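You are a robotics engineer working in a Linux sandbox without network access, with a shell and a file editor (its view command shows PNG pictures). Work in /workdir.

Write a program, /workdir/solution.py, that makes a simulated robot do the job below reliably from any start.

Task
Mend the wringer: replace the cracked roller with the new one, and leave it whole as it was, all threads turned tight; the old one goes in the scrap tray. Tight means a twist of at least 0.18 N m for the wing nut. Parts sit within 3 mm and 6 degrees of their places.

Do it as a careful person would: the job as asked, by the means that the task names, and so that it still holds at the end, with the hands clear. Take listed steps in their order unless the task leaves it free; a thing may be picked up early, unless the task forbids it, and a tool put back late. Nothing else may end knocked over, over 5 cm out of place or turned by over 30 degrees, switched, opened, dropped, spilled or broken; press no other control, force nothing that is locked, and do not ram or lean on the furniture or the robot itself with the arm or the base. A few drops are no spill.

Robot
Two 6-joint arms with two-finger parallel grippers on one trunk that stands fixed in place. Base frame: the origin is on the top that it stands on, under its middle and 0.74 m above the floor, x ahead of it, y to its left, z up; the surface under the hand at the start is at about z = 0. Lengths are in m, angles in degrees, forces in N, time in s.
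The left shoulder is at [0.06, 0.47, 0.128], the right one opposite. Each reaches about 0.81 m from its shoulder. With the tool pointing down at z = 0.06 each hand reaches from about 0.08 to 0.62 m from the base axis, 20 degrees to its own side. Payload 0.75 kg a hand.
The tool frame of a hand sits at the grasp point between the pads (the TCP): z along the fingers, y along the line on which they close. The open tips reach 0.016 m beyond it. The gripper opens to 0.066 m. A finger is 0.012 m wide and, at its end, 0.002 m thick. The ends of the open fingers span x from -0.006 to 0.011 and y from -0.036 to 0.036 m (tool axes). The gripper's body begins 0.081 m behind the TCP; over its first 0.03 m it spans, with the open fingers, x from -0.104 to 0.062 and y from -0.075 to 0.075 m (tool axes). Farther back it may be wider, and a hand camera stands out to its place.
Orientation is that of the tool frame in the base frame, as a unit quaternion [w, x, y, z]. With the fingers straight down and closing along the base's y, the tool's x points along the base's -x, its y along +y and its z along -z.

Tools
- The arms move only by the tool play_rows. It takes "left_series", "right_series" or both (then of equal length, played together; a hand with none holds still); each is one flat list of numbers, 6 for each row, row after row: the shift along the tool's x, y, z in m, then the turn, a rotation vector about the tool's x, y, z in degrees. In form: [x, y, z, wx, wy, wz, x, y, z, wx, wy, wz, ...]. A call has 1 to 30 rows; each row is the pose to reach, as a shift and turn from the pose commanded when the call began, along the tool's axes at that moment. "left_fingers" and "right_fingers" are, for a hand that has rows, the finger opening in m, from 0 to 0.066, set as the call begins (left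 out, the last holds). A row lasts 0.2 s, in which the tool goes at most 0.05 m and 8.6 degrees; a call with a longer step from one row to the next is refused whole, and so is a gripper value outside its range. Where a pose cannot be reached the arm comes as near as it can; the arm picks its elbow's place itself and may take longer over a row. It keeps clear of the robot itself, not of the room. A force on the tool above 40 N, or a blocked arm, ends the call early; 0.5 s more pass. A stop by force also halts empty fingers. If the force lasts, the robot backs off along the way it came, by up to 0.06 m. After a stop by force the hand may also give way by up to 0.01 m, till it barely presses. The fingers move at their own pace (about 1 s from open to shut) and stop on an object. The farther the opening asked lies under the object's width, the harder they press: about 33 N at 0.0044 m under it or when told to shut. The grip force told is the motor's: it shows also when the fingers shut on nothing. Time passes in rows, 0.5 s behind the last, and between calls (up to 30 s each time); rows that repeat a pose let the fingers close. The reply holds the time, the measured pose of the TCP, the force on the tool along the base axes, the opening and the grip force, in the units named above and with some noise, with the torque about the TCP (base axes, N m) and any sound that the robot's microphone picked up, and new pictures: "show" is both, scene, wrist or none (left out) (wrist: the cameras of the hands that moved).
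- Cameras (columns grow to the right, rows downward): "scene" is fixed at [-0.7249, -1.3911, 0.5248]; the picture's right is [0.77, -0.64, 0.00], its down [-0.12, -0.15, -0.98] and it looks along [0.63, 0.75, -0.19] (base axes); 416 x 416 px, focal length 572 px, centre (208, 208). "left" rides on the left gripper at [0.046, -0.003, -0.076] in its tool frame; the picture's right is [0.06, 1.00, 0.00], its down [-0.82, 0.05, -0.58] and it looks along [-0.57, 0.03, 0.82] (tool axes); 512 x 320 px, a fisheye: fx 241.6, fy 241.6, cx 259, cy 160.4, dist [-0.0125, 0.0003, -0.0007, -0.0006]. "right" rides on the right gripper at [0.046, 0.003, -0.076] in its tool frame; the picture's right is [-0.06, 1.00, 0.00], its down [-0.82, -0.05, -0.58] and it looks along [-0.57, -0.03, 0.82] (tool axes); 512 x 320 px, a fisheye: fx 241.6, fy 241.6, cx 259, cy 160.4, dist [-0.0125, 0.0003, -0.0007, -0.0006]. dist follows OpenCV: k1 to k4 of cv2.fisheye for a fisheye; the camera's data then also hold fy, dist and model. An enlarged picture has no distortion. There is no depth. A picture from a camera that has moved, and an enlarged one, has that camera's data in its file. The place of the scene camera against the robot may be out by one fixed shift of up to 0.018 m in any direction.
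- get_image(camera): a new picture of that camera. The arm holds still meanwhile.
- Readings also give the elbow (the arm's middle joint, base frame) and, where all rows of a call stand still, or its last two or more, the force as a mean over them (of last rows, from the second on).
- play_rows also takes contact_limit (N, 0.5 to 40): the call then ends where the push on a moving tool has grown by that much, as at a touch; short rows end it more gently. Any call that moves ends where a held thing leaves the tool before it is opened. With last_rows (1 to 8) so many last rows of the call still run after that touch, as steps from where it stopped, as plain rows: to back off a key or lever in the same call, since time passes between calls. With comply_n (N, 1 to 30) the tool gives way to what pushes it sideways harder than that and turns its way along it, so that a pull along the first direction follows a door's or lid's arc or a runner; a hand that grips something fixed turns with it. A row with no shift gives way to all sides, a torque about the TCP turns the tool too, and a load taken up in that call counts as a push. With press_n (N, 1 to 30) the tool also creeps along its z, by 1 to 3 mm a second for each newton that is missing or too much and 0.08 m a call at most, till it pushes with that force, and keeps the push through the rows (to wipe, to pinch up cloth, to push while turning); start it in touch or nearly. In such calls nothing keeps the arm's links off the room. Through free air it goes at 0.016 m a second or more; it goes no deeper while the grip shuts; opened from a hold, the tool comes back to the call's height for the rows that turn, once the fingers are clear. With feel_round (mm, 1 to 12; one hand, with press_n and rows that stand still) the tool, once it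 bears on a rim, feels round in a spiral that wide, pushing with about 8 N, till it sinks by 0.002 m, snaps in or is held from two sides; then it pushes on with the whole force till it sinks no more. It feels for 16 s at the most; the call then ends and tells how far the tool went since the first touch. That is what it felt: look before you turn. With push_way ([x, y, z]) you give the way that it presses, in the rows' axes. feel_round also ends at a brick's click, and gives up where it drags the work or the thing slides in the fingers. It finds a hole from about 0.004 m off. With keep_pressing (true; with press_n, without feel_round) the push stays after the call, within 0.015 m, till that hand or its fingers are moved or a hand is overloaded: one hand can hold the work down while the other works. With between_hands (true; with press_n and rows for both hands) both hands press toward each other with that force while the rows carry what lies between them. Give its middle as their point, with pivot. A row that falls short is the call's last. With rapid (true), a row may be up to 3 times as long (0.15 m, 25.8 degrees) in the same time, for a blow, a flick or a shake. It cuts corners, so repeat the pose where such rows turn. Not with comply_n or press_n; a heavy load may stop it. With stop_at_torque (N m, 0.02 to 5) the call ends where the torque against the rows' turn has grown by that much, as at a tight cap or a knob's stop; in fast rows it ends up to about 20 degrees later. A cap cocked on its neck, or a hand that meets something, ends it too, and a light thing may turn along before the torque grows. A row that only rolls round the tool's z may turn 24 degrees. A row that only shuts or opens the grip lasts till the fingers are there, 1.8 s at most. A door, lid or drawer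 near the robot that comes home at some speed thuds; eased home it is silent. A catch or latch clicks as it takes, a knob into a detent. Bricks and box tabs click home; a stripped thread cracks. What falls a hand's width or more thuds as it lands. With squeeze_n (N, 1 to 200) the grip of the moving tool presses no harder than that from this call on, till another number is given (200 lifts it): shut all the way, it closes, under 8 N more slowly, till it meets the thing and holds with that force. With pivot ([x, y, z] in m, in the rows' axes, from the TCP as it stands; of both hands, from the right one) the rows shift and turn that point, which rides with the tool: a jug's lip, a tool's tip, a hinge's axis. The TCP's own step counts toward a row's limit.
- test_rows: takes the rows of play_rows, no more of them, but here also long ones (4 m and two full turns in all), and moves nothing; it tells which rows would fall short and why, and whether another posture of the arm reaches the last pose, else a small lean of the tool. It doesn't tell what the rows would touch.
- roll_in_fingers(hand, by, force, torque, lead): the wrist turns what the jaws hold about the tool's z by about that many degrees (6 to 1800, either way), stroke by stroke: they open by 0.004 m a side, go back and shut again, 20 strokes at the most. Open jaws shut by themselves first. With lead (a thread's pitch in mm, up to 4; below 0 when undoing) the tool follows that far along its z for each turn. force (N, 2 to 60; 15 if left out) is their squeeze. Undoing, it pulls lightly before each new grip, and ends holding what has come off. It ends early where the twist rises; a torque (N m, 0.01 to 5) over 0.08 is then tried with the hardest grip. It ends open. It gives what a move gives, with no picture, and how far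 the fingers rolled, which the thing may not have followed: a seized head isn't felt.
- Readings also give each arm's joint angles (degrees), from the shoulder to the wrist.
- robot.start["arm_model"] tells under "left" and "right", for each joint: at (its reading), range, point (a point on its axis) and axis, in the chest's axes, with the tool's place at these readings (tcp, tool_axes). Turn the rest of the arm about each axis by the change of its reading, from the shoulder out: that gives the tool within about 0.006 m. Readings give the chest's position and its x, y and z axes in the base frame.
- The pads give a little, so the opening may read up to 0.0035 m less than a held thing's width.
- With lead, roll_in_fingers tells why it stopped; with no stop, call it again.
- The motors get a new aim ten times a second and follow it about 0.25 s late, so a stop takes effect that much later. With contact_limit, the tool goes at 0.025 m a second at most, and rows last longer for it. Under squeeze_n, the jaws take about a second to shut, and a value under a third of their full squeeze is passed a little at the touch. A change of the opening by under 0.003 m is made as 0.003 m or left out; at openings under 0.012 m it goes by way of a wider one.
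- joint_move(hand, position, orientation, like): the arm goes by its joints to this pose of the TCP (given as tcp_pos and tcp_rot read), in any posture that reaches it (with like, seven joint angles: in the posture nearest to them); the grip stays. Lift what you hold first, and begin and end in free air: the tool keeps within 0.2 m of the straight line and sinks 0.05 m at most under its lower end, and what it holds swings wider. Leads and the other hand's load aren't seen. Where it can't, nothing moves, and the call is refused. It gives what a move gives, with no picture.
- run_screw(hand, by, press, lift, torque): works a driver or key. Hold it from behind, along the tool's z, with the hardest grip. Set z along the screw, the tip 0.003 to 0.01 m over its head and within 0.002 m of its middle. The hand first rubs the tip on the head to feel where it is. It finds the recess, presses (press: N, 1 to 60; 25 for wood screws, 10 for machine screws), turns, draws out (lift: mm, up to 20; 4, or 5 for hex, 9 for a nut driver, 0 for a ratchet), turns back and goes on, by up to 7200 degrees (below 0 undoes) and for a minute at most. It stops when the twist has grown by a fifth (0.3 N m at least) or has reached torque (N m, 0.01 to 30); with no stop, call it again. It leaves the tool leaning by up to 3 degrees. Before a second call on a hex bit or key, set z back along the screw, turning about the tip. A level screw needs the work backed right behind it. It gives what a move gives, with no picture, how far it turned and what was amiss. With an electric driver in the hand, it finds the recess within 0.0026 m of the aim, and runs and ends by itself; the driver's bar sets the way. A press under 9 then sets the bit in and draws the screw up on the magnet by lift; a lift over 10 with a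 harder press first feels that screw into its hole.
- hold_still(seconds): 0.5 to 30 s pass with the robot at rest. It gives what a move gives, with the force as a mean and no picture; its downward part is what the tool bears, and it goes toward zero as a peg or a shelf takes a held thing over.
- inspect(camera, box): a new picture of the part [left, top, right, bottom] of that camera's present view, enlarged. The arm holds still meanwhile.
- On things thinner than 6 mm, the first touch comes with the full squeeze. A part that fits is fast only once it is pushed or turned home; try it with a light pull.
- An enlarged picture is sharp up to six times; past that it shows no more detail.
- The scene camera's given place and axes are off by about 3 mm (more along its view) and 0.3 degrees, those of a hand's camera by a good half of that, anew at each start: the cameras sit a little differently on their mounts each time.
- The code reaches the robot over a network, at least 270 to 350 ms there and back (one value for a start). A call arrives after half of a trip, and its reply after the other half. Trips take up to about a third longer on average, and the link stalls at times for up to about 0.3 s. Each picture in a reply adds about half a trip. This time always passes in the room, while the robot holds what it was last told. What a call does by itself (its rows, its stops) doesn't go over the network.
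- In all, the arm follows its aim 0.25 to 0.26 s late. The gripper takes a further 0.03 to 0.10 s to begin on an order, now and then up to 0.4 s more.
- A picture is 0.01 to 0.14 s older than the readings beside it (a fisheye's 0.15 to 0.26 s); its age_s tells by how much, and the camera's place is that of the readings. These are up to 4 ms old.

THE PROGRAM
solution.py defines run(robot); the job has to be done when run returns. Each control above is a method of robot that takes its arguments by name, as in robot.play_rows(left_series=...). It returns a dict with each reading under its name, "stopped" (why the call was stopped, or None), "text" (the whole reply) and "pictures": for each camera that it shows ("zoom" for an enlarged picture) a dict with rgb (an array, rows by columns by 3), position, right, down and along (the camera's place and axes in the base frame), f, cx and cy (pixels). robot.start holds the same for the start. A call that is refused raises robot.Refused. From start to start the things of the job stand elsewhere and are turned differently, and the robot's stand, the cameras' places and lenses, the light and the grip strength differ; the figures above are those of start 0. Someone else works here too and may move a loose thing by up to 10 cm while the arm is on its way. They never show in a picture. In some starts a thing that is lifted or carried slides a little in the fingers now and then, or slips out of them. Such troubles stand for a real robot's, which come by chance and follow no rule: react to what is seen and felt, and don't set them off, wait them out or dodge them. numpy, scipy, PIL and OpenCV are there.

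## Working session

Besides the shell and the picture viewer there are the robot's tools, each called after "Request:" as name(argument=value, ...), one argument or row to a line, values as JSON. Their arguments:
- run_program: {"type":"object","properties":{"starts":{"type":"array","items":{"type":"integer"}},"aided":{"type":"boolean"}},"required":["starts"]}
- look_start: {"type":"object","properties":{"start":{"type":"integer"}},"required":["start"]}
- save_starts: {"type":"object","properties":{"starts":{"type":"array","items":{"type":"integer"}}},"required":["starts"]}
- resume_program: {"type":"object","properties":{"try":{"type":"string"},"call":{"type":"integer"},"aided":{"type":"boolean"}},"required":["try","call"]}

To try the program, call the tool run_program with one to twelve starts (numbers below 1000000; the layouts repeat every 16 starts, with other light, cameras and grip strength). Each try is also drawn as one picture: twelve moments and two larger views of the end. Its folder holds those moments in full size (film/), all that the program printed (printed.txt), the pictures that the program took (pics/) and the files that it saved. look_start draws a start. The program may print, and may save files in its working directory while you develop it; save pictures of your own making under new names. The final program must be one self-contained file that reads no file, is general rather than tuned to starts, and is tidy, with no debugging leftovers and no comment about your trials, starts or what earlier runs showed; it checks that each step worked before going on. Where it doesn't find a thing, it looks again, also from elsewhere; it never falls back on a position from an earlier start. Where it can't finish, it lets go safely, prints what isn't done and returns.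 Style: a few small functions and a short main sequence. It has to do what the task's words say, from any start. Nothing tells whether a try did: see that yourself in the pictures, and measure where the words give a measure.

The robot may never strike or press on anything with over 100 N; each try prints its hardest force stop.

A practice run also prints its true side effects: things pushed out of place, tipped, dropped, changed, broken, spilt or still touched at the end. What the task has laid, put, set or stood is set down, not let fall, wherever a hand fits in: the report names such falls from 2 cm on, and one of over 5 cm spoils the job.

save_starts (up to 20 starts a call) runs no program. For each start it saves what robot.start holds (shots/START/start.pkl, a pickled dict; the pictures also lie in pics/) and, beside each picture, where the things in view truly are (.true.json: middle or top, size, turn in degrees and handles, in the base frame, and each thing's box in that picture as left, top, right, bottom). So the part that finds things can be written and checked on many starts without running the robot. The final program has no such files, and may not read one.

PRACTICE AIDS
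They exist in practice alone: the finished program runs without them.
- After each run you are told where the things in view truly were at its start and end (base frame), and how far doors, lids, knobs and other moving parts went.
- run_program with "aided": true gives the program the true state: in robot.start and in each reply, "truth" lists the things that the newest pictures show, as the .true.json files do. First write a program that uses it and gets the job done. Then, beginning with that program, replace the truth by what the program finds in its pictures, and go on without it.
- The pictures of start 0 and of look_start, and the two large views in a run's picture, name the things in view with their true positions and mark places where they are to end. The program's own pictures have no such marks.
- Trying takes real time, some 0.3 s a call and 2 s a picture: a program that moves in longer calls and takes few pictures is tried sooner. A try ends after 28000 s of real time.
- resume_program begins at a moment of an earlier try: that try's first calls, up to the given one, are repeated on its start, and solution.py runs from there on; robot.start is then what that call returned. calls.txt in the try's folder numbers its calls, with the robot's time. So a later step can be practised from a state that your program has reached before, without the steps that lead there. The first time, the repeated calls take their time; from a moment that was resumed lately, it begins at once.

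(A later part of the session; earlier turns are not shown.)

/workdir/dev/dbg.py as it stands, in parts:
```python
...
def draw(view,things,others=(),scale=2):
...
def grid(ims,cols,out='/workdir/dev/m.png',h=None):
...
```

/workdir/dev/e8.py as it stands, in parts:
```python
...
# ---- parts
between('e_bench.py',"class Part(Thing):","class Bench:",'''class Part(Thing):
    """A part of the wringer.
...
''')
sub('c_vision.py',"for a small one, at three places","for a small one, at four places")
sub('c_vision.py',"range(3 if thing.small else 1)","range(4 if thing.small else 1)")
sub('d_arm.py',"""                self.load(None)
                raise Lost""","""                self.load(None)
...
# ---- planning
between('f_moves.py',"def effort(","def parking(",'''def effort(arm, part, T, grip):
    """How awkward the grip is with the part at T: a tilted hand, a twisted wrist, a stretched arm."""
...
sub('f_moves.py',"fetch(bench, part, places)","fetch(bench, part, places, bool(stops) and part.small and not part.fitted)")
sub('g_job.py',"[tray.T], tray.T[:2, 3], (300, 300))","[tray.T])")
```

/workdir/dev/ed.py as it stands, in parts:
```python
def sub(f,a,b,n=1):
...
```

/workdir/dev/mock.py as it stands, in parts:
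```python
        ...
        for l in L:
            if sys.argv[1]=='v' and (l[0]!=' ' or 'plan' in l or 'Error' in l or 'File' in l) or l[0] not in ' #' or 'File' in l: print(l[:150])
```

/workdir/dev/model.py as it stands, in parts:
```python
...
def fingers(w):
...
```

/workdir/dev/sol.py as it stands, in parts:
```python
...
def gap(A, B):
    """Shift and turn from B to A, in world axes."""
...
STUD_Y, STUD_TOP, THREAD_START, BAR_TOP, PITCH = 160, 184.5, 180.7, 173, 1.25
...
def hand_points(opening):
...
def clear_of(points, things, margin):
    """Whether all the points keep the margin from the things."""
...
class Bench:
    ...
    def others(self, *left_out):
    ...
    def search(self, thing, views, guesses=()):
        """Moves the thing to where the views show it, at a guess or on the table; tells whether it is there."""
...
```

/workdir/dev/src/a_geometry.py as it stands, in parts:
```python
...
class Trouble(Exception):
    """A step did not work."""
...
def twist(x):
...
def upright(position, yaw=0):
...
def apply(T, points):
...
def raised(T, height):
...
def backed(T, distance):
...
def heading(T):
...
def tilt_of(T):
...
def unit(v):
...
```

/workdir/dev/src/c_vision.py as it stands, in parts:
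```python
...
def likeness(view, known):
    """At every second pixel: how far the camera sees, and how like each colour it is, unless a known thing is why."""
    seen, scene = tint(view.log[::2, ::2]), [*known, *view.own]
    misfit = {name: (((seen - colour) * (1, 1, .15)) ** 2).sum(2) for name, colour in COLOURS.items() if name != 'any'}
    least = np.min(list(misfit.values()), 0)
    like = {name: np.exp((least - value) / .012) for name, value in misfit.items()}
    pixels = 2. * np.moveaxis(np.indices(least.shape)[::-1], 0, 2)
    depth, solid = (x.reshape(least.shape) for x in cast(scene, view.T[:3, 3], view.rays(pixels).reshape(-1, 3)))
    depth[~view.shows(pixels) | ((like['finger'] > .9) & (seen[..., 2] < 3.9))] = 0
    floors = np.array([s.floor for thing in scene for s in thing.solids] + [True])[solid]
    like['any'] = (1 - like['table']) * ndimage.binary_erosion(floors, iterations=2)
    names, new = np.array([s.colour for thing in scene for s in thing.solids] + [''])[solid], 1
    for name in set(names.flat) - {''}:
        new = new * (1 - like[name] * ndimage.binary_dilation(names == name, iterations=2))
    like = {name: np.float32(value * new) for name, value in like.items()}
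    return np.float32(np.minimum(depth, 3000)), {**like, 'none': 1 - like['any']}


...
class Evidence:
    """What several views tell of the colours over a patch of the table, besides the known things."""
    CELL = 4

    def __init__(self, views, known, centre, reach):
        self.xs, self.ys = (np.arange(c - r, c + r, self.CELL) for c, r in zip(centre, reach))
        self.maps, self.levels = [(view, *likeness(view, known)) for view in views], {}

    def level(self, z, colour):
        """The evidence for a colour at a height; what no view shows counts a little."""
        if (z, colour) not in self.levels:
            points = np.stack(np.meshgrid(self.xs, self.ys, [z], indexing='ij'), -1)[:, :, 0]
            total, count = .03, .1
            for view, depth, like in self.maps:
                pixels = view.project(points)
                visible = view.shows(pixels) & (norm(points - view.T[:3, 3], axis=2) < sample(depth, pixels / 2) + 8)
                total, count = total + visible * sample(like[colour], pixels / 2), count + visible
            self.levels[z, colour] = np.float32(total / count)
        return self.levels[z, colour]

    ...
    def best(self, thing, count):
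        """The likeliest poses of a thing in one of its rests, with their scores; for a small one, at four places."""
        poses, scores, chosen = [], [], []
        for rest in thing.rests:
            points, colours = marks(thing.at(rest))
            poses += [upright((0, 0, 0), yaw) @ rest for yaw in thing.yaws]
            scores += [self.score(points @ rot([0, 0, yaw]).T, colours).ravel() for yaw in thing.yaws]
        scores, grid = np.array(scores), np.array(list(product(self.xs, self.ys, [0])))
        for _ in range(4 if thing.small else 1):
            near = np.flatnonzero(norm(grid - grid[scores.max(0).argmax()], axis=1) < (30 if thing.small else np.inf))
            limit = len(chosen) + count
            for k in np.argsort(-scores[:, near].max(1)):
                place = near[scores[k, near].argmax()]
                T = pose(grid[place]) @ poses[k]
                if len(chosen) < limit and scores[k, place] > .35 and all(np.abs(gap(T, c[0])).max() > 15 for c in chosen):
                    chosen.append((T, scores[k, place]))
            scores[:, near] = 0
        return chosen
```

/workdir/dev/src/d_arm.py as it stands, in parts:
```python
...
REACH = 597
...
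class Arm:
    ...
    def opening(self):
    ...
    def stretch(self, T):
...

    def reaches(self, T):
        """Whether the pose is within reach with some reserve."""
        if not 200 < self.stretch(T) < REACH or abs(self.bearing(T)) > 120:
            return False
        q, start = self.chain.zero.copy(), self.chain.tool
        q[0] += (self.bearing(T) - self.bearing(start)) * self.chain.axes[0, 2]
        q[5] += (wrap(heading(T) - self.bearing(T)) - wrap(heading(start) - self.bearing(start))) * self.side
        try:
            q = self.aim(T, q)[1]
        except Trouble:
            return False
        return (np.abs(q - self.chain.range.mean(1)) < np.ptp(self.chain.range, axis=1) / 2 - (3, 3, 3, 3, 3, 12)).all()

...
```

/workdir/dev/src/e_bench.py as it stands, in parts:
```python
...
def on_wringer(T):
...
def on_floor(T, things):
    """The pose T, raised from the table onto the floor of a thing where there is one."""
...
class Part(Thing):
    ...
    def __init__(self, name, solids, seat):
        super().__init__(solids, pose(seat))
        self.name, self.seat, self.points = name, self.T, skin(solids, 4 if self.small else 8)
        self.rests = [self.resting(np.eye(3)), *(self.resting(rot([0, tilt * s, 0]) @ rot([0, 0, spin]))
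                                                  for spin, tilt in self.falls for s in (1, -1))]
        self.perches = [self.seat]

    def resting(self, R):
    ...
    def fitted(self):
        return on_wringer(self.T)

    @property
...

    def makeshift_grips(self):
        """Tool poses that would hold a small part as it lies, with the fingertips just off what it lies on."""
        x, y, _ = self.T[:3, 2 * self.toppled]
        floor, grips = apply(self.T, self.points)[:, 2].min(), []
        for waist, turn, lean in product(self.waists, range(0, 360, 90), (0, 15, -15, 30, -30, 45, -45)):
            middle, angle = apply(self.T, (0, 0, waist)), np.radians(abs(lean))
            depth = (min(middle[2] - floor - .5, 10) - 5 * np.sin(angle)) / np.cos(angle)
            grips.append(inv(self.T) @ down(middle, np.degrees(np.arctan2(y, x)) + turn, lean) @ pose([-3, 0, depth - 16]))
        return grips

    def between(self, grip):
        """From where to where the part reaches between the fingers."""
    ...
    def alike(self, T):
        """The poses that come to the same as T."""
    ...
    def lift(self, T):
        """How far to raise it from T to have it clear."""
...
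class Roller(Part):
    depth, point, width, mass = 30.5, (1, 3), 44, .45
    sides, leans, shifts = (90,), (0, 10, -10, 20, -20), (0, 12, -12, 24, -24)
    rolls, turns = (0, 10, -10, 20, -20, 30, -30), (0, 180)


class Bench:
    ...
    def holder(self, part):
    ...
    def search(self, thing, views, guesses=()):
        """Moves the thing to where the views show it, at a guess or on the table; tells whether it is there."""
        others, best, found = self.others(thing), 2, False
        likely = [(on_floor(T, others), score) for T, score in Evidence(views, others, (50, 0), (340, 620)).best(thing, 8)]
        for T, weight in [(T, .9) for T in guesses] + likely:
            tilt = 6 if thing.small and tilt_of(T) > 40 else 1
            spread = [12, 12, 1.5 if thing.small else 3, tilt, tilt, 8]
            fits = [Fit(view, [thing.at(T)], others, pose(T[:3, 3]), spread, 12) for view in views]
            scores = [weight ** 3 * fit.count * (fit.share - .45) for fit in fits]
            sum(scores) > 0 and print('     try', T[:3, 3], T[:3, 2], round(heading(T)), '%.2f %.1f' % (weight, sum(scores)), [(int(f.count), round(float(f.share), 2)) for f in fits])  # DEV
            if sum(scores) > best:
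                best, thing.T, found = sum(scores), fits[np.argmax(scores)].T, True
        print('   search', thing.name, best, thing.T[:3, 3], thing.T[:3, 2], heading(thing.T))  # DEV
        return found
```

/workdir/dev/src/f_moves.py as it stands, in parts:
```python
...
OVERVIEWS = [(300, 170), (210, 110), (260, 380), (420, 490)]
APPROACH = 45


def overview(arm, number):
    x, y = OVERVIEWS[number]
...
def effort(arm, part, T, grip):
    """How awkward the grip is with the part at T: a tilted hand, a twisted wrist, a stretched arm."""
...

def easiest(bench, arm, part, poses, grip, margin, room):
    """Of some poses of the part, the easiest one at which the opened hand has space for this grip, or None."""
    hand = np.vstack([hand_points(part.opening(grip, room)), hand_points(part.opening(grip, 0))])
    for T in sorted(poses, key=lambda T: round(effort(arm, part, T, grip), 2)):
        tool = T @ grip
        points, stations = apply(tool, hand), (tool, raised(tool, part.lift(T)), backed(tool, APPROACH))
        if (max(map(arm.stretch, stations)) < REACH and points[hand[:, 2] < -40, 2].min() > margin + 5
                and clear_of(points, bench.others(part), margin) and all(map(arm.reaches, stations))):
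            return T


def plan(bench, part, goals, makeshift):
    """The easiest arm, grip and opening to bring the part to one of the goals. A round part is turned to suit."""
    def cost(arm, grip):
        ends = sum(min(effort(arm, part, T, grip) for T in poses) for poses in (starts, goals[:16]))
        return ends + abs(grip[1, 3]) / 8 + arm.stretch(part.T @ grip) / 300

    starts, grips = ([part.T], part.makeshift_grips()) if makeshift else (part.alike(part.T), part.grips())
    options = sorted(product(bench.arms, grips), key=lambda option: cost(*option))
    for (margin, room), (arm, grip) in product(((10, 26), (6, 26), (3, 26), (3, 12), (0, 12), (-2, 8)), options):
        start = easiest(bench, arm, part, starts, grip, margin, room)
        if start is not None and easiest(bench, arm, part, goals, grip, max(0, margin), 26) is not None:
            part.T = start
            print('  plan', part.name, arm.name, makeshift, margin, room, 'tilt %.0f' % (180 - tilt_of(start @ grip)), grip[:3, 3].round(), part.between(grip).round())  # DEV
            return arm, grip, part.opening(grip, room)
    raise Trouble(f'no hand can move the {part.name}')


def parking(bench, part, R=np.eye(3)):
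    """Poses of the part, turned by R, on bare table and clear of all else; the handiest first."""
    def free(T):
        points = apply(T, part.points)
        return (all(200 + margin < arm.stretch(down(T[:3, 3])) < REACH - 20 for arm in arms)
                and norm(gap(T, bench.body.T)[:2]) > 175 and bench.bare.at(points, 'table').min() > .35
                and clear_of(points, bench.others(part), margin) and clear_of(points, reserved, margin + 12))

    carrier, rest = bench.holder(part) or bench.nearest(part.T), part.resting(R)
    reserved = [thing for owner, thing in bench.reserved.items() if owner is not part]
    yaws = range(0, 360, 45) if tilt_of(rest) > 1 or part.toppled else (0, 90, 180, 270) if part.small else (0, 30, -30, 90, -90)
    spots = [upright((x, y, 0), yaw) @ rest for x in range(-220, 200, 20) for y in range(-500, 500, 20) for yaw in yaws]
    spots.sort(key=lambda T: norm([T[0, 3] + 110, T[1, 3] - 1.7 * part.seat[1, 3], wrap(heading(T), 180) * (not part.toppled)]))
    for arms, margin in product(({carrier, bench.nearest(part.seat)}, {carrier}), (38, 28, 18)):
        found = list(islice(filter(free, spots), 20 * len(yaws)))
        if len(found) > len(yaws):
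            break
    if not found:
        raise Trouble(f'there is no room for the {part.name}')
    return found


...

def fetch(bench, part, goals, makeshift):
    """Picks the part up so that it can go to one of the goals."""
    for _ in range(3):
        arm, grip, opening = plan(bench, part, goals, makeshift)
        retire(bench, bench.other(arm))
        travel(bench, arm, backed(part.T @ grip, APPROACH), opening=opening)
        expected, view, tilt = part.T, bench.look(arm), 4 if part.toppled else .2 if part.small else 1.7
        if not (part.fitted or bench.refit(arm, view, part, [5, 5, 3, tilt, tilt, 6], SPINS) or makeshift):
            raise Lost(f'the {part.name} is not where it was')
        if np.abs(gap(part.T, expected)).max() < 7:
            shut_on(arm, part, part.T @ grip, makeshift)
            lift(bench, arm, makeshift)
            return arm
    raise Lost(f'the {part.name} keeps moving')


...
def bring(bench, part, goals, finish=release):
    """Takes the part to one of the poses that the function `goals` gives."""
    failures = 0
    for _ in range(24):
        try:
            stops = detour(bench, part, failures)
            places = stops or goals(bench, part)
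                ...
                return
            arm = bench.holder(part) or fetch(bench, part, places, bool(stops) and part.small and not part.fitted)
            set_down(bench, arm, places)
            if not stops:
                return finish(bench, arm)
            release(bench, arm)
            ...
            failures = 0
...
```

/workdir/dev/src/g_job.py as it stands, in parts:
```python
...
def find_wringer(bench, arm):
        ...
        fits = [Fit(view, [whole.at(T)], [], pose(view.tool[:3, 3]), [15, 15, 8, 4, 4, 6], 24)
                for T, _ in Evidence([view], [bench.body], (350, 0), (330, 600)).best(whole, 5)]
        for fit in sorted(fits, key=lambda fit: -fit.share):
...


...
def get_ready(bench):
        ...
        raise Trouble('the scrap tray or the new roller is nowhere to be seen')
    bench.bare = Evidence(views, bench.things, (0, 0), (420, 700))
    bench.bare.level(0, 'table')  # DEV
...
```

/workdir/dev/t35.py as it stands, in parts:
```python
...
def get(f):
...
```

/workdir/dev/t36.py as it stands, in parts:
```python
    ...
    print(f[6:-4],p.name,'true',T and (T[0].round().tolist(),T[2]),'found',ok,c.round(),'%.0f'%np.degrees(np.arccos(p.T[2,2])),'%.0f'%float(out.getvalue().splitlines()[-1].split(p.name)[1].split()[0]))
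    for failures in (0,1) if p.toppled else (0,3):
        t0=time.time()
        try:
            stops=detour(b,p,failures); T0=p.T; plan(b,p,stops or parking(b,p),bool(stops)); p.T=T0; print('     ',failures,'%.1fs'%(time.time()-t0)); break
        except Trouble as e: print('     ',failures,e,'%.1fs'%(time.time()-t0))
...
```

```bash
cd /workdir/dev; cat > t37.py <<'E'
from t35 import *
ims=[]
for f in ('024_start42_340','024_start30_149'):
    b,p,V,at,T=get('cases/'+f+'.pkl'); p.T=upright((*at[:2],0))
    ok=b.search(p,V,(p.T,*p.perches)); print(f,T,ok,[(t.name,t.T[:3,3].round(),round(heading(t.T))) for t in b.things])
    print([(t[0][:3,3].round(),round(tilt_of(t[0])),round(float(t[1]),2)) for t in Evidence(V, b.others(p), (50, 0), (340, 620)).best(p, 3)])
    for v in V: ims.append(draw(v,[p],b.others(p),1.5))
grid(ims,2)
E
rm -f m.png; python3 t37.py
```

```text
   search right bearing 2 [-198.3 -104.     0. ] [0. 0. 1.] -0.0
024_start42_340 (array([-143.,  -96.,   25.]), -101.0, 52) False [('thing', array([-315.,   60.,    1.]), -1), ('thing', array([0., 0., 0.]), 0), ('left wing nut', array([-180.,  259.,   -0.]), 11), ('right wing nut', array([-199., -179.,   -1.]), -180), ('left bearing', array([-120.,  239.,    0.]), 0), ('right bearing', array([-198., -104.,    0.]), 0), ('pressure bar', array([-119.,    1.,    7.]), 0), ('cracked roller', array([  0.,   0., 102.]), 0), ('thing', array([258.,  21.,  -0.]), -8), ('scrap tray', array([  52., -332.,   -2.]), -90), ('thing', array([ 11., 338.,  -0.]), 88), ('new roller', array([-19., 288.,  24.]), 32)]
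[(array([-158.,  -92.,    0.]), 0, 0.88), (array([-158.,  -92.,    0.]), 0, 0.87), (array([-158.,  -92.,    0.]), 0, 0.85), (array([228., 592.,  10.]), 60, 0.8), (array([185., 592.,  10.]), 60, 0.79), (array([200., 592.,  10.]), 60, 0.78), (array([257., 592.,  10.]), 60, 0.79), (array([308., 590.,  10.]), 60, 0.79), (array([258., 597.,  10.]), 60, 0.78), (array([220., 594.,  10.]), 60, 0.78), (array([268., 590.,  10.]), 60, 0.78), (array([223., 599.,  10.]), 60, 0.77)]
     try [ -9.95 199.96   0.  ] [0. 0. 1.] -40 0.90 25.7 [(41, 0.88), (42, 0.88)]
     try [ -9.96 195.95   0.  ] [0. 0. 1.] -55 0.82 10.9 [(40, 0.82), (42, 0.57)]
     try [-19.76 201.76  12.53] [ 0.62 -0.62 -0.47] -45 0.81 0.2 [(34, 0.41), (34, 0.5)]
   search left wing nut 25.745812937617302 [-10.12 200.56  -0.04] [-0.  0.  1.] -41.06488257558003
024_start30_149 (array([-10., 201.,  11.]), 49.0, 0) True [('thing', array([-308.,   12.,    1.]), 0), ('thing', array([0., 0., 0.]), 0), ('left wing nut', array([-10., 201.,  -0.]), -41), ('right wing nut', array([   0., -160.,  173.]), 0), ('left bearing', array([  0., 132., 104.]), 0), ('right bearing', array([   0., -132.,  104.]), 0), ('pressure bar', array([  0.,   0., 165.]), 0), ('cracked roller', array([  0.,   0., 102.]), 0), ('thing', array([257.,  -8.,  -0.]), -12), ('scrap tray', array([  52., -332.,   -2.]), -90), ('thing', array([-61., 265.,   0.]), -85), ('new roller', array([-108.,  174.,   25.]), -50)]
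[(array([-10., 200.,   0.]), 0, 0.9), (array([-10., 196.,   0.]), 0, 0.82), (array([-20., 202.,  13.]), 118, 0.81), (array([ 174., -478.,    9.]), 90, 0.65), (array([ 166., -458.,    9.]), 90, 0.65), (array([ 168., -460.,   13.]), 118, 0.65), (array([ 151., -333.,    9.]), 90, 0.64), (array([ 158., -334.,    9.]), 90, 0.64), (array([ 150., -333.,    9.]), 90, 0.64), (array([-34., 176.,   0.]), 0, 0.63), (array([-27., 164.,   9.]), 90, 0.62), (array([-28., 158.,   9.]), 90, 0.62)]
```

View /workdir/dev/m.png

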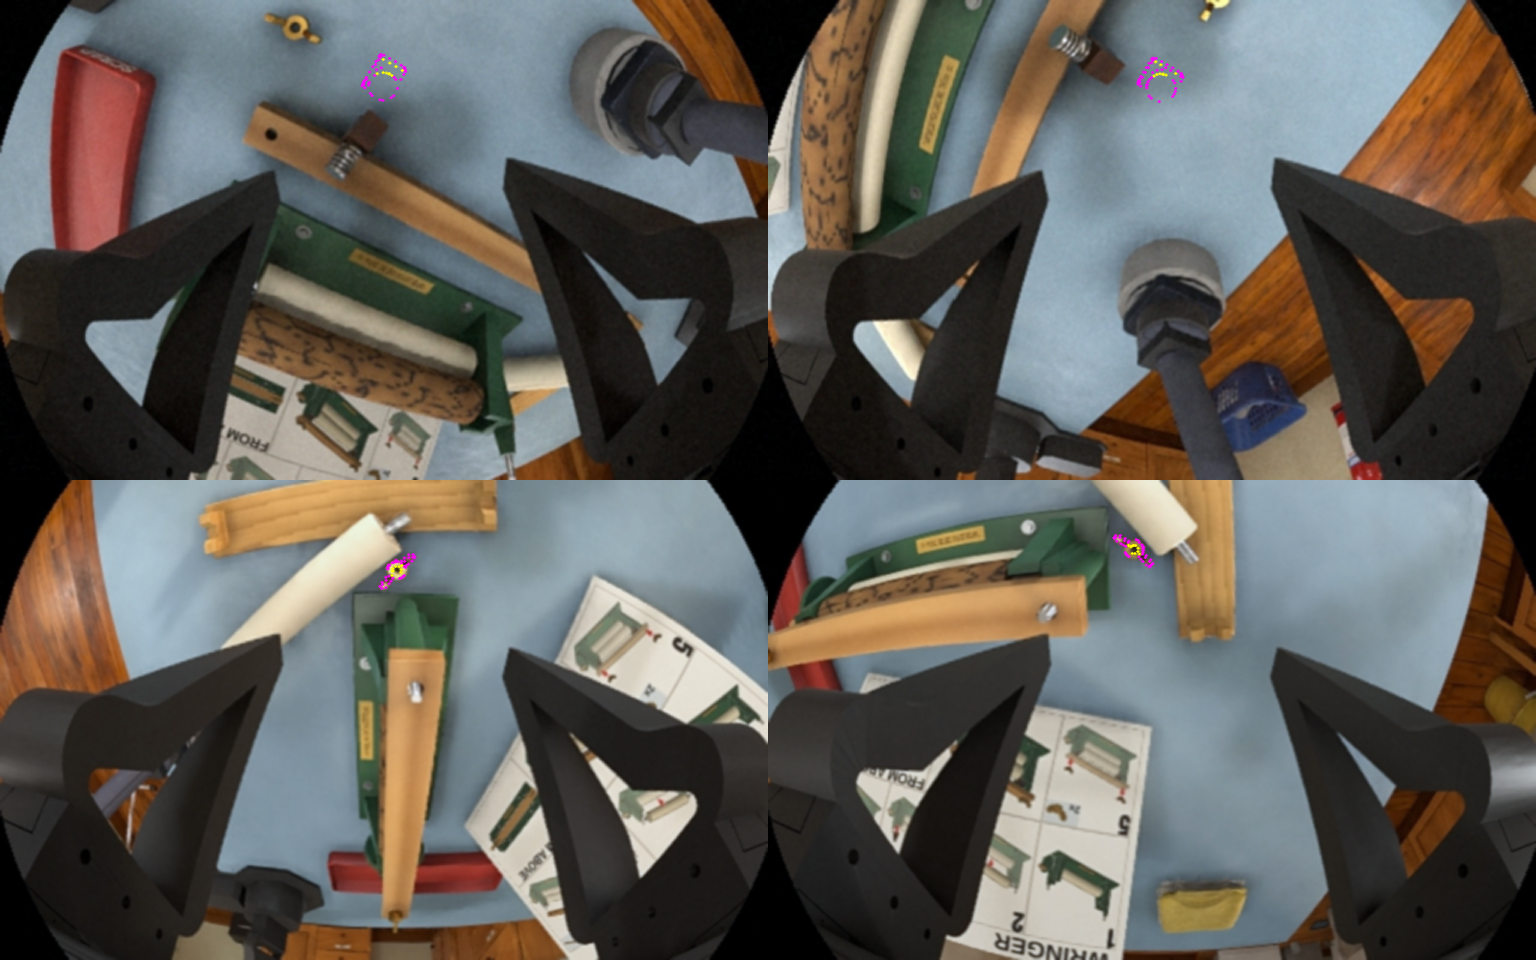

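```bash
cd /workdir/dev; cat t33.py; time python3 t33.py 2>&1 | tail -30; cat ed.py build.py
```

```text
import glob,os,numpy as np
from rec import load
np.set_printoptions(precision=0,suppress=True,linewidth=200)
for d in sorted(glob.glob('/workdir/runs/0[12]*')):
    if not os.path.exists(d+'/detail.txt') or 'left the tool' not in open(d+'/detail.txt').read(): continue
    L=load(os.path.basename(d),False); w=[t for t in L[0]['r']['truth'] if t['name']=='pressure bar'][0]; o=np.array(w['centre'])*(1,1,0)
    for i,e in enumerate(L):
        if 'left the tool' in str(e['r'].get('stopped')):
            a='left' if 'left_series' in e['kw'] else 'right'; prev=[x for x in L[:i] if 'left_tcp_pos' in x['r']][-1]
            print(os.path.basename(d),e['n'],a,'from',(np.array(prev['r'][a+'_tcp_pos'])-o)*1000,'at',(np.array(e['r'][a+'_tcp_pos'])-o)*1000,e['r']['stopped'][:18],'of',len(e['kw'][a+'_series'])//6,'w',prev['r'][a+'_grip_width'],'->',e['r'][a+'_grip_width'],[l for l in e['r']['text'].splitlines() if 'sound' in l or 'thud' in l])
020_start18 238 right from [   3. -164.  203.] at [   4. -165.  208.] stopped in row 4 ( of 6 w 0.0169 -> 0.0039 []
020_start19 232 right from [  -1. -161.  200.] at [  -2. -163.  209.] stopped in row 2 ( of 2 w 0.0169 -> 0.004 []
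020_start19 233 right from [  -2. -163.  209.] at [  -1. -163.  219.] stopped in row 6 ( of 6 w 0.004 -> 0.0 []
020_start23 344 right from [ -2.   1. 118.] at [ -1.   2. 143.] stopped in row 6 ( of 10 w 0.0452 -> 0.0 []
020_start26 252 right from [  -2. -162.  200.] at [  -2. -164.  207.] stopped in row 2 ( of 2 w 0.0168 -> 0.0038 []
020_start26 253 right from [  -2. -164.  207.] at [  -2. -163.  218.] stopped in row 6 ( of 6 w 0.0038 -> 0.0 []
020_start30 151 left from [-116.  359.  118.] at [-116.  358.   36.] stopped in row 6 ( of 7 w 0.0167 -> 0.0 []
021_start20 135 left from [  1. 165. 210.] at [  4. 201. 208.] stopped in row 6 ( of 30 w 0.0166 -> 0.0038 []
021_start23 322 right from [   0. -127.  188.] at [ 123. -217.   66.] stopped in row 26  of 29 w 0.0165 -> 0.0 []
021_start25 143 left from [-160.  286.   33.] at [-162.  282.   27.] stopped in row 7 ( of 7 w 0.0171 -> 0.0038 []
021_start25 249 right from [   1. -165.  209.] at [  -6. -261.  181.] stopped in row 11  of 30 w 0.0171 -> 0.0 []
021_start26 493 right from [-116.   -7.   32.] at [-120.   -7.  181.] stopped in row 8 ( of 21 w 0.0334 -> 0.0 ['heard: thud']
021_start30 547 left from [-55. 357.  35.] at [-56. 359. 130.] stopped in row 6 ( of 29 w 0.0168 -> 0.0 []
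023_start30 289 right from [  81. -463.  200.] at [  78. -458.   31.] stopped in row 12  of 12 w 0.0333 -> 0.0 []
024_start24 199 right from [   0. -163.  189.] at [   1. -164.  190.] stopped in row 1 ( of 1 w 0.0597 -> 0.0169 []
024_start42 156 left from [-184.  260.  120.] at [-182.  258.   35.] stopped in row 6 ( of 8 w 0.0168 -> 0.0 []
024_start44 51 left from [  8. 161. 192.] at [  9. 161. 194.] stopped in row 3 ( of 8 w 0.017 -> 0.0158 []
def sub(f,a,b,n=1):
    p='/workdir/dev/src/'+f; s=open(p).read(); assert s.count(a)>=1,(f,a[:60]); assert n==0 or s.count(a)==n,(f,a[:60],s.count(a)); open(p,'w').write(s.replace(a,b))
def between(f,a,b,new):
    p='/workdir/dev/src/'+f; s=open(p).read(); i=s.index(a); j=s.index(b,i) if b else len(s); open(p,'w').write(s[:i]+new+s[j:])
import glob
s=''.join(open(f).read().rstrip()+'\n\n\n' for f in sorted(glob.glob('/workdir/dev/src/*.py'))).rstrip()+'\n'
open('/workdir/dev/sol.py','w').write(s)
open('/workdir/dev/final.py','w').write(''.join(l for l in s.splitlines(True) if not l.rstrip().endswith('# DEV')))
real	0m0.683s
user	0m0.630s
sys	0m0.102s
```

```bash
cd /workdir/runs; for d in 02[0-4]_start{18,19,27,43}; do [ -d $d ] && { echo "== $d"; awk '/^## 7/,/^## 8/' $d/detail.txt | grep -E "plan|set down|STOP|^the|shut" | cut -c1-150 | head -14; }; done; cd ../dev; python3 mock.py v 2 3 11 2>&1 | grep -E "plan|=====|## at" | cut -c1-120
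```

```text
== 020_start18
== 021_start18
== 023_start18
== 024_start18
  plan new roller left shift 1 lean 20 [ -0.  -0. 134.]
   shut new roller [-1.09  1.38 -1.18  0.14  0.06  0.12] 45.1 [-0.9  2.3 -0.1]
the new roller has slipped out of the fingers
  plan new roller left shift 1 lean 20 [ -0.  -0. 134.]
   shut new roller [-0.1   0.06 -0.43 -0.11  0.05 -0.03] 45.0 [-0.6 -0.4  0.3]
  set down new roller [-0.21  0.61 32.83 -5.15 -0.78 -1.87]
the left hand has nowhere to put the new roller
   STOP stopped in row 8 (left hand): the force on the tool passed its limit at 40 N (the readings are from after the stop); the commanded pose is now
the left hand was stopped on its way
the left hand has nowhere to put the new roller
the left hand has nowhere to put the new roller
the left hand has nowhere to put the new roller
   STOP stopped in row 8 (left hand): the force on the tool passed its limit at 55 N (the readings are from after the stop); the commanded pose is now
the left hand was stopped on its way
== 020_start19
== 021_start19
== 023_start19
== 024_start19
== 020_start27
== 021_start27
  plan new roller left shift 1 lean -20 [-0.  0. 57.]
  plan new roller left shift 1 lean -20 [ 0.  0. 58.]
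   shut new roller [ 0.65 -0.66 -0.06 -0.16  0.   -0.13] 45.199999999999996 [ 0.3 -0.2 -0.3]
the new roller cannot be made out in the hand
the new roller cannot be made out in the hand
the new roller cannot be made out in the hand
  set down new roller [ 1.19 -0.42  0.22 -0.43 -0.37  0.08]
  plan new roller left shift 1 lean -20 [   0.   -1. -150.]
   shut new roller [ 0.88 -0.01  0.23 -0.03 -0.12  0.15] 45.199999999999996 [ 2.7 -0.8  0.2]
  set down new roller [ 0.44  0.21 -0.02 -0.54 -0.47 -0.11]
== 024_start43
===== 2 26s robot 802 s
## at [-180.  240.    0.] 0 1.4s
## at [-120. -160.    0.] 0 1.1s
  plan pressure bar right False 6 26 tilt 0 [ 0.  2. 12.] [-17.  17.]
## at [  60. -440.    8.] -90 2.4s
  plan left bearing left False 6 26 tilt 10 [ 0. -2. 47.] [-9.  9.]
## at [-200.  320.    0.] 0 1.4s
  plan right bearing right False 6 26 tilt 0 [ 0.  2. 47.] [-9.  9.]
## at [-180. -140.    0.] 0 1.1s
  plan cracked roller right False 6 26 tilt 0 [0. 1. 3.] [-23.  23.]
## at [  50. -330.   27.] -90 3.4s
  plan new roller left False 10 26 tilt 20 [0. 1. 3.] [-23.  23.]
## at [ -0.   0. 102.] 180 4.9s
  plan left bearing left False 6 26 tilt 10 [ 0. -2. 47.] [-9.  9.]
## at [ -0. 132. 104.] 0 1.4s
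  plan right bearing right False 6 26 tilt 0 [ 0.  2. 47.] [-9.  9.]
## at [  -0. -132.  104.] 0 1.1s
  plan pressure bar right False 6 26 tilt 0 [ 0.  2. 12.] [-17.  17.]
## at [ -0.   0. 165.] 0 1.4s
  plan left wing nut left False 3 26 tilt 0 [ 0.  1. 17.] [-9.  9.]
## at [  0. 160. 173.] 136 1.7s
  plan right wing nut right False 3 26 tilt 0 [ 0.  1. 17.] [-9.  9.]
## at [   0. -160.  173.] -126 1.3s
===== 3 26s robot 795 s
## at [-220.  280.    0.] 0 1.5s
## at [-120. -160.    0.] 0 1.2s
  plan pressure bar right False 6 26 tilt 0 [ 0.  2. 12.] [-17.  17.]
## at [  60. -440.    8.] -90 2.6s
  plan left bearing left False 6 26 tilt 10 [ 0. -2. 47.] [-9.  9.]
## at [-120.   80.    0.] 0 1.5s
  plan right bearing right False 6 26 tilt 0 [ 0.  2. 47.] [-9.  9.]
## at [-180. -140.    0.] 0 1.1s
  plan cracked roller right False 6 26 tilt 0 [0. 1. 3.] [-23.  23.]
## at [  50. -330.   27.] -90 3.4s
  plan new roller left False 10 26 tilt 28 [0. 1. 3.] [-23.  23.]
## at [ -0.   0. 102.] 180 5.5s
  plan left bearing left False 6 26 tilt 10 [ 0. -2. 47.] [-9.  9.]
## at [ -0. 132. 104.] 0 0.8s
  plan right bearing right False 6 26 tilt 0 [ 0.  2. 47.] [-9.  9.]
## at [   0. -132.  104.] 0 1.1s
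  plan pressure bar right False 6 26 tilt 0 [ 0.  2. 12.] [-17.  17.]
## at [  0.  -0. 165.] 0 1.4s
  plan left wing nut left False 3 26 tilt 0 [ 0.  1. 17.] [-9.  9.]
## at [  0. 160. 173.] 136 1.7s
  plan right wing nut right False 3 26 tilt 0 [ 0.  1. 17.] [-9.  9.]
## at [   0. -160.  173.] -126 1.2s
===== 11 27s robot 797 s
## at [-220.  280.    0.] 0 1.4s
## at [-200. -120.    0.] 180 1.7s
  plan pressure bar right False 10 26 tilt 0 [ 0.  2. 12.] [-17.  17.]
## at [-120.    0.    8.] 0 2.0s
  plan left bearing left False 6 26 tilt 10 [ 0. -2. 47.] [-9.  9.]
## at [-80. 420.   0.] 0 1.6s
  plan right bearing right False 6 26 tilt 0 [ 0.  2. 47.] [-9.  9.]
## at [-200.  -40.    0.] 0 1.8s
  plan cracked roller right False 6 26 tilt 0 [0. 1. 3.] [-23.  23.]
## at [  50. -330.   27.] -90 3.5s
  plan new roller left False 10 26 tilt 20 [0. 1. 3.] [-23.  23.]
## at [ -0.   0. 102.] 0 5.9s
  plan left bearing left False 6 26 tilt 10 [ 0. -2. 47.] [-9.  9.]
## at [ -0. 132. 104.] 0 1.4s
  plan right bearing right False 6 26 tilt 0 [ 0.  2. 47.] [-9.  9.]
## at [   0. -132.  104.] 0 0.7s
  plan pressure bar right False 10 26 tilt 0 [ 0.  2. 12.] [-17.  17.]
## at [  0.  -0. 165.] 0 1.0s
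  plan left wing nut left False 3 26 tilt 0 [ 0.  1. 17.] [-9.  9.]
## at [  0. 160. 173.] 136 1.6s
  plan right wing nut right False 3 26 tilt 0 [ 0.  1. 17.] [-9.  9.]
## at [   0. -160.  173.] -126 1.4s
```

```bash
cd /workdir/dev; cat > e9.py <<'E'
from ed import *
sub('c_vision.py',"like['any'] = (1 - like['table']) * ndimage.binary_erosion(floors, iterations=2)",
    "like['any'] = (1 - like['table']) * np.where(ndimage.binary_erosion(floors, iterations=2), 1, .6)")
sub('c_vision.py','''    """What several views tell of the colours over a patch of the table, besides the known things."""
    CELL = 4

    def __init__(self, views, known, centre, reach):
        self.xs, self.ys = (np.arange(c - r, c + r, self.CELL) for c, r in zip(centre, reach))
        self.maps, self.levels = [(view, *likeness(view, known)) for view in views], {}
''','''    """What several views tell of the colours over a level patch, besides the known things."""
    CELL = 4

    def __init__(self, views, known, centre, reach):
        self.xs, self.ys = (np.arange(c - r, c + r, self.CELL) for c, r in zip(centre, reach))
        self.maps, self.levels, self.height = [(view, *likeness(view, known)) for view in views], {}, centre[2]
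''')
sub('c_vision.py',"np.meshgrid(self.xs, self.ys, [z], indexing='ij')","np.meshgrid(self.xs, self.ys, [self.height + z], indexing='ij')")
sub('c_vision.py',"list(product(self.xs, self.ys, [0]))","list(product(self.xs, self.ys, [self.height]))")
sub('c_vision.py',"all(np.abs(gap(T, c[0])).max() > 15 for c in chosen)","all(np.abs(gap(T, c[0])).max() > apart for c in chosen)")
sub('c_vision.py',"        poses, scores, chosen = [], [], []\n","        poses, scores, chosen, apart = [], [], [], 25 if thing.small else 15\n")
sub('g_job.py',"(350, 0), (330, 600)","(350, 0, 0), (330, 600)")
sub('g_job.py',"(0, 0), (420, 700)","(0, 0, 0), (420, 700)")
sub('e_bench.py',"""        likely = [(on_floor(T, others), score) for T, score in Evidence(views, others, (50, 0), (340, 620)).best(thing, 8)]
""","""        likely = [(on_floor(T, others), score) for T, score in Evidence(views, others, (50, 0, 0), (340, 620)).best(thing, 8)]
        if thing.small and self.bar.fitted:
            on_bar = Evidence(views, others, (0, 0, BAR_TOP), (60, 220)).best(thing, 8)
            likely += [(T, score) for T, score in on_bar if abs(T[0, 3]) < 22]
""")
sub('e_bench.py',"        self.perches = [self.seat]\n",
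"        self.perches = [self.seat @ twist([0, 0, self.depth * rise, tilt, 0, 0]) for rise, tilt in ((0, 0), (1, 0), (.5, 5), (.5, -5))]\n")
sub('e_bench.py',"        return on_wringer(self.T)\n","        return on_wringer(self.T) and norm(gap(self.T, self.seat)[:2]) < 12 and not self.toppled\n")
sub('e_bench.py',"def makeshift_grips(self):","def makeshift_grips(self, skew):")
sub('e_bench.py',"product(self.waists, range(0, 360, 90),","product(self.waists, range(skew, 360, 90),")
sub('e_bench.py',"(90,), (0, 10, -10, 20, -20), (0, 12","(90,), (0, 10, -10, 20, -20, 30, -30), (0, 12")
sub('d_arm.py','''    def reaches(self, T):''','''    def forearm(self, T):
        """Points from the wrist to the elbow, which stands over the line to the shoulder."""
        wrist, shoulder = apply(T, (0, 0, -200)), self.chain.points[1]
        line = unit(wrist - shoulder)
        rise = unit((0, 0, 1) - line[2] * line) * np.sqrt(303 ** 2 - self.stretch(T) ** 2 / 4)
        return np.linspace(wrist, (wrist + shoulder) / 2 + rise, 20)

    def reaches(self, T):''')
between('f_moves.py',"def easiest(","def parking(",'''def easiest(bench, arm, part, poses, grip, margin, room):
    """Of some poses of the part, the easiest one at which the opened hand has space for this grip, or None."""
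    hand = np.vstack([hand_points(part.opening(grip, room)), hand_points(part.opening(grip, 0))])
    others, least = bench.others(part), np.where(hand[:, 2] < -40, min(margin, 3) + 5, -1.5)
    for T in sorted(poses, key=lambda T: round(effort(arm, part, T, grip), 2)):
        tool = T @ grip
        points, stations = apply(tool, hand), (tool, raised(tool, part.lift(T)), backed(tool, APPROACH))
        if (max(map(arm.stretch, stations)) < REACH and (points[:, 2] > least).all() and clear_of(points, others, margin)
                and clear_of(arm.forearm(tool), others, 35 + margin / 2) and all(map(arm.reaches, stations))):
            return T


def plan(bench, part, goals, makeshift, failures):
    """The easiest arm, grip and opening to bring the part to one of the goals. A round part is turned to suit.

    Tight fits and skewed grips are only tried after failures.
    """
    def cost(arm, grip):
        ends = sum(min(effort(arm, part, T, grip) for T in poses) for poses in (starts, goals[:16]))
        return ends + abs(grip[1, 3]) / 8 + arm.stretch(part.T @ grip) / 300 + np.ptp(part.between(grip)) / 30

    starts, grips = part.alike(part.T), part.grips()
    if makeshift:
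        starts, grips = [part.T], part.makeshift_grips((0, 45, 22, 68)[failures // 4 % 4])
    options = sorted(product(bench.arms, grips), key=lambda option: cost(*option))
    for (margin, room), (arm, grip) in product(ROOMY + TIGHT * bool(failures), options):
        start = easiest(bench, arm, part, starts, grip, margin, room)
        if start is not None and easiest(bench, arm, part, goals, grip, max(0, margin), 26) is not None:
            part.T = start
            print('  plan', part.name, arm.name, makeshift, margin, room, 'tilt %.0f' % (180 - tilt_of(start @ grip)), grip[:3, 3].round(), part.between(grip).round(), 'stretch %.0f' % arm.stretch(raised(goals[0], part.lift(goals[0])) @ grip))  # DEV
            return arm, grip, part.opening(grip, room)
    raise Trouble(f'no hand can move the {part.name}')


''')
sub('f_moves.py',"APPROACH = 45\n","APPROACH = 45\n# Margins round the hand, and room between the part and the open fingers.\nROOMY, TIGHT = [(10, 26), (6, 26), (3, 26), (3, 12)], [(0, 12), (-2, 8)]\n")
sub('f_moves.py',"def fetch(bench, part, goals, makeshift):","def fetch(bench, part, goals, makeshift, failures):")
sub('f_moves.py',"plan(bench, part, goals, makeshift)\n","plan(bench, part, goals, makeshift, failures)\n")
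sub('f_moves.py',"""            arm = bench.holder(part) or fetch(bench, part, places, bool(stops) and part.small and not part.fitted)
""","""            makeshift = bool(stops) and part.small and not part.fitted
            arm = bench.holder(part) or fetch(bench, part, places, makeshift, failures)
""")
E
python3 e9.py && python3 build.py
sed -i 's/for failures in (0,1) if p.toppled else (0,3):/for failures in (0,1,2,5) if p.toppled else (0,1,3,7,11):/; s/bool(stops)); p.T=T0/bool(stops),failures); p.T=T0/' t36.py
(python3 t36.py 0 > /tmp/t36.txt 2>&1 &) ; python3 mock.py v 2 3 11 5 2>&1 | grep -E "plan new|=====|^[^ #]|Error" | cut -c1-120; sleep 30; cat /tmp/t36.txt
```

```text
===== 2 26s robot 802 s
  plan new roller left False 10 26 tilt 20 [0. 1. 3.] [-23.  23.] stretch 725
===== 3 27s robot 797 s
  plan new roller left False 10 26 tilt 28 [0. 1. 3.] [-23.  23.] stretch 606
===== 11 28s robot 797 s
  plan new roller left False 10 26 tilt 20 [0. 1. 3.] [-23.  23.] stretch 606
===== 5 23s robot 793 s
  plan new roller left False 10 26 tilt 10 [0. 1. 3.] [-23.  23.] stretch 595
```

```bash
cd /workdir/dev; sed -i "s/, 'stretch %.0f' % arm.stretch(raised(goals\[0\], part.lift(goals\[0\])) @ grip))  # DEV/)  # DEV/" src/f_moves.py; python3 build.py; sed -i "s/or 'plan' in l or/or 'plan' in l or 'set down' in l or/" mock.py;  python3 mock.py v 2 3 11 2>&1 | grep -E "plan new|=====|^[^ #]|Error|set down" | sed 's/\[.*\]//' | cut -c1-120 | grep -E "roller|===|bar"; cat /tmp/t36.txt
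```

```text
===== 2 25s robot 802 s
  set down pressure bar  stretch 339 tilt 0
  set down cracked roller  stretch 334 tilt 0
  plan new roller left False 10 26 tilt 20 
  set down new roller  stretch 594 tilt 22
  set down pressure bar  stretch 528 tilt 0
===== 3 25s robot 797 s
  set down pressure bar  stretch 340 tilt 0
  set down cracked roller  stretch 334 tilt 0
  plan new roller left False 10 26 tilt 28 
  set down new roller  stretch 592 tilt 22
  set down pressure bar  stretch 528 tilt 0
===== 11 27s robot 797 s
  set down pressure bar  stretch 399 tilt 0
  set down cracked roller  stretch 334 tilt 0
  plan new roller left False 10 26 tilt 20 
  set down new roller  stretch 592 tilt 22
  set down pressure bar  stretch 528 tilt 0
021_start23_323 right bearing true ([172.0, -248.0, 10.0], 90) found True [ 173. -248.    9.] 91 28
      0 no hand can move the right bearing 2.4s
  plan right bearing right True 3 26 tilt 15 [-0.  8. 39.] [-8.  8.] stretch 484
      1 2.0s
021_start25_250 right wing nut true ([-56.0, -301.0, 13.0], 90) found True [ -56. -303.    9.] 90 17
      0 no hand can move the right wing nut 1.7s
  plan right wing nut right True -2 8 tilt 0 [ 7.  5. 12.] [-12.   1.] stretch 257
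      1 1.8s
021_start30_548 left wing nut true ([-21.0, 407.0, 7.0], 118) found True [-21. 408.   7.] 119 26
  plan left wing nut left True 10 26 tilt 45 [-7. -0.  4.] [-23.  23.] stretch 303
      0 1.2s
024_start17_312 left bearing true ([-1140.0, 347.0, -728.0], 90) found False [-221.  299.   26.] 0 2
  plan left bearing left False 10 26 tilt 0 [ 0. -2. 47.] [-9.  9.] stretch 270
      0 0.6s
024_start18_306 left bearing true ([0.0, 131.0, 130.0], 0) found True [  0. 131. 130.] 0 18
  plan left bearing left False 6 26 tilt 10 [ 0. -2. 47.] [-9.  9.] stretch 251
      0 0.5s
024_start19_150 left wing nut true ([-113.0, 250.0, 7.0], 118) found True [-113.  250.    8.] 117 17
      0 no hand can move the left wing nut 1.8s
  plan left wing nut left True -2 8 tilt 0 [-6.  3.  2.] [-9.  8.] stretch 261
      1 2.0s
024_start24_153 left wing nut true ([-1.0, 413.0, 7.0], 118) found True [ -1. 413.   7.] 118 20
  plan left wing nut left True 3 12 tilt 45 [-10.   0.  18.] [-23.  23.] stretch 138
      0 3.8s
024_start30_149 left wing nut true ([-10.0, 201.0, 11.0], 0) found True [-10. 201.  11.] 0 25
      0 no hand can move the left wing nut 0.3s
      1 no hand can move the left wing nut 0.4s
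      3 no hand can move the left wing nut 0.9s
      7 no hand can move the left wing nut 1.0s
      11 no hand can move the left wing nut 0.9s
024_start32_151 left wing nut true ([-65.0, 272.0, 16.0], 90) found True [-62. 274.   9.] 89 12
      0 no hand can move the left wing nut 1.2s
  plan left wing nut left True 0 12 tilt 15 [-9.  2.  4.] [-23.  23.] stretch 271
      1 1.3s
024_start36_148 left wing nut true ([-32.0, 341.0, 7.0], 118) found True [-32. 341.   8.] 117 27
  plan left wing nut left True 3 12 tilt 45 [8. 0. 4.] [-23.  23.] stretch 240
      0 2.0s
024_start38_258 right wing nut true ([-110.0, -196.0, 11.0], 0) found True [-111. -196.   11.] 0 39
  plan right wing nut right False 10 26 tilt 0 [ 0.  1. 17.] [-9.  9.] stretch 270
      0 0.5s
024_start42_157 left wing nut true ([-179.0, 258.0, 11.0], 0) found True [-180.  260.   11.] 0 36
  plan left wing nut left False 10 26 tilt 0 [ 0.  1. 17.] [-9.  9.] stretch 294
      0 0.5s
024_start42_340 right bearing true ([-143.0, -96.0, 25.0], 52) found True [-143.  -96.   24.] 58 9
  plan right bearing right True 6 26 tilt 0 [-3.  0. 46.] [-9.  8.] stretch 145
      0 1.5s
024_start44_314 left bearing true ([-228.0, 351.0, 12.0], 90) found True [-226.  350.   13.] 88 10
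      0 no hand can move the left bearing 1.9s
  plan left bearing left True 3 26 tilt 0 [ 6.  3. 13.] [-13.  39.] stretch 301
      1 1.5s
024_start47_152 left wing nut true ([-188.0, 102.0, 7.0], 118) found True [-187.  103.    8.] 117 9
      0 no hand can move the left wing nut 1.8s
  plan left wing nut left True 3 12 tilt 15 [-6.  0.  3.] [-23.  23.] stretch 277
      1 1.8s
```

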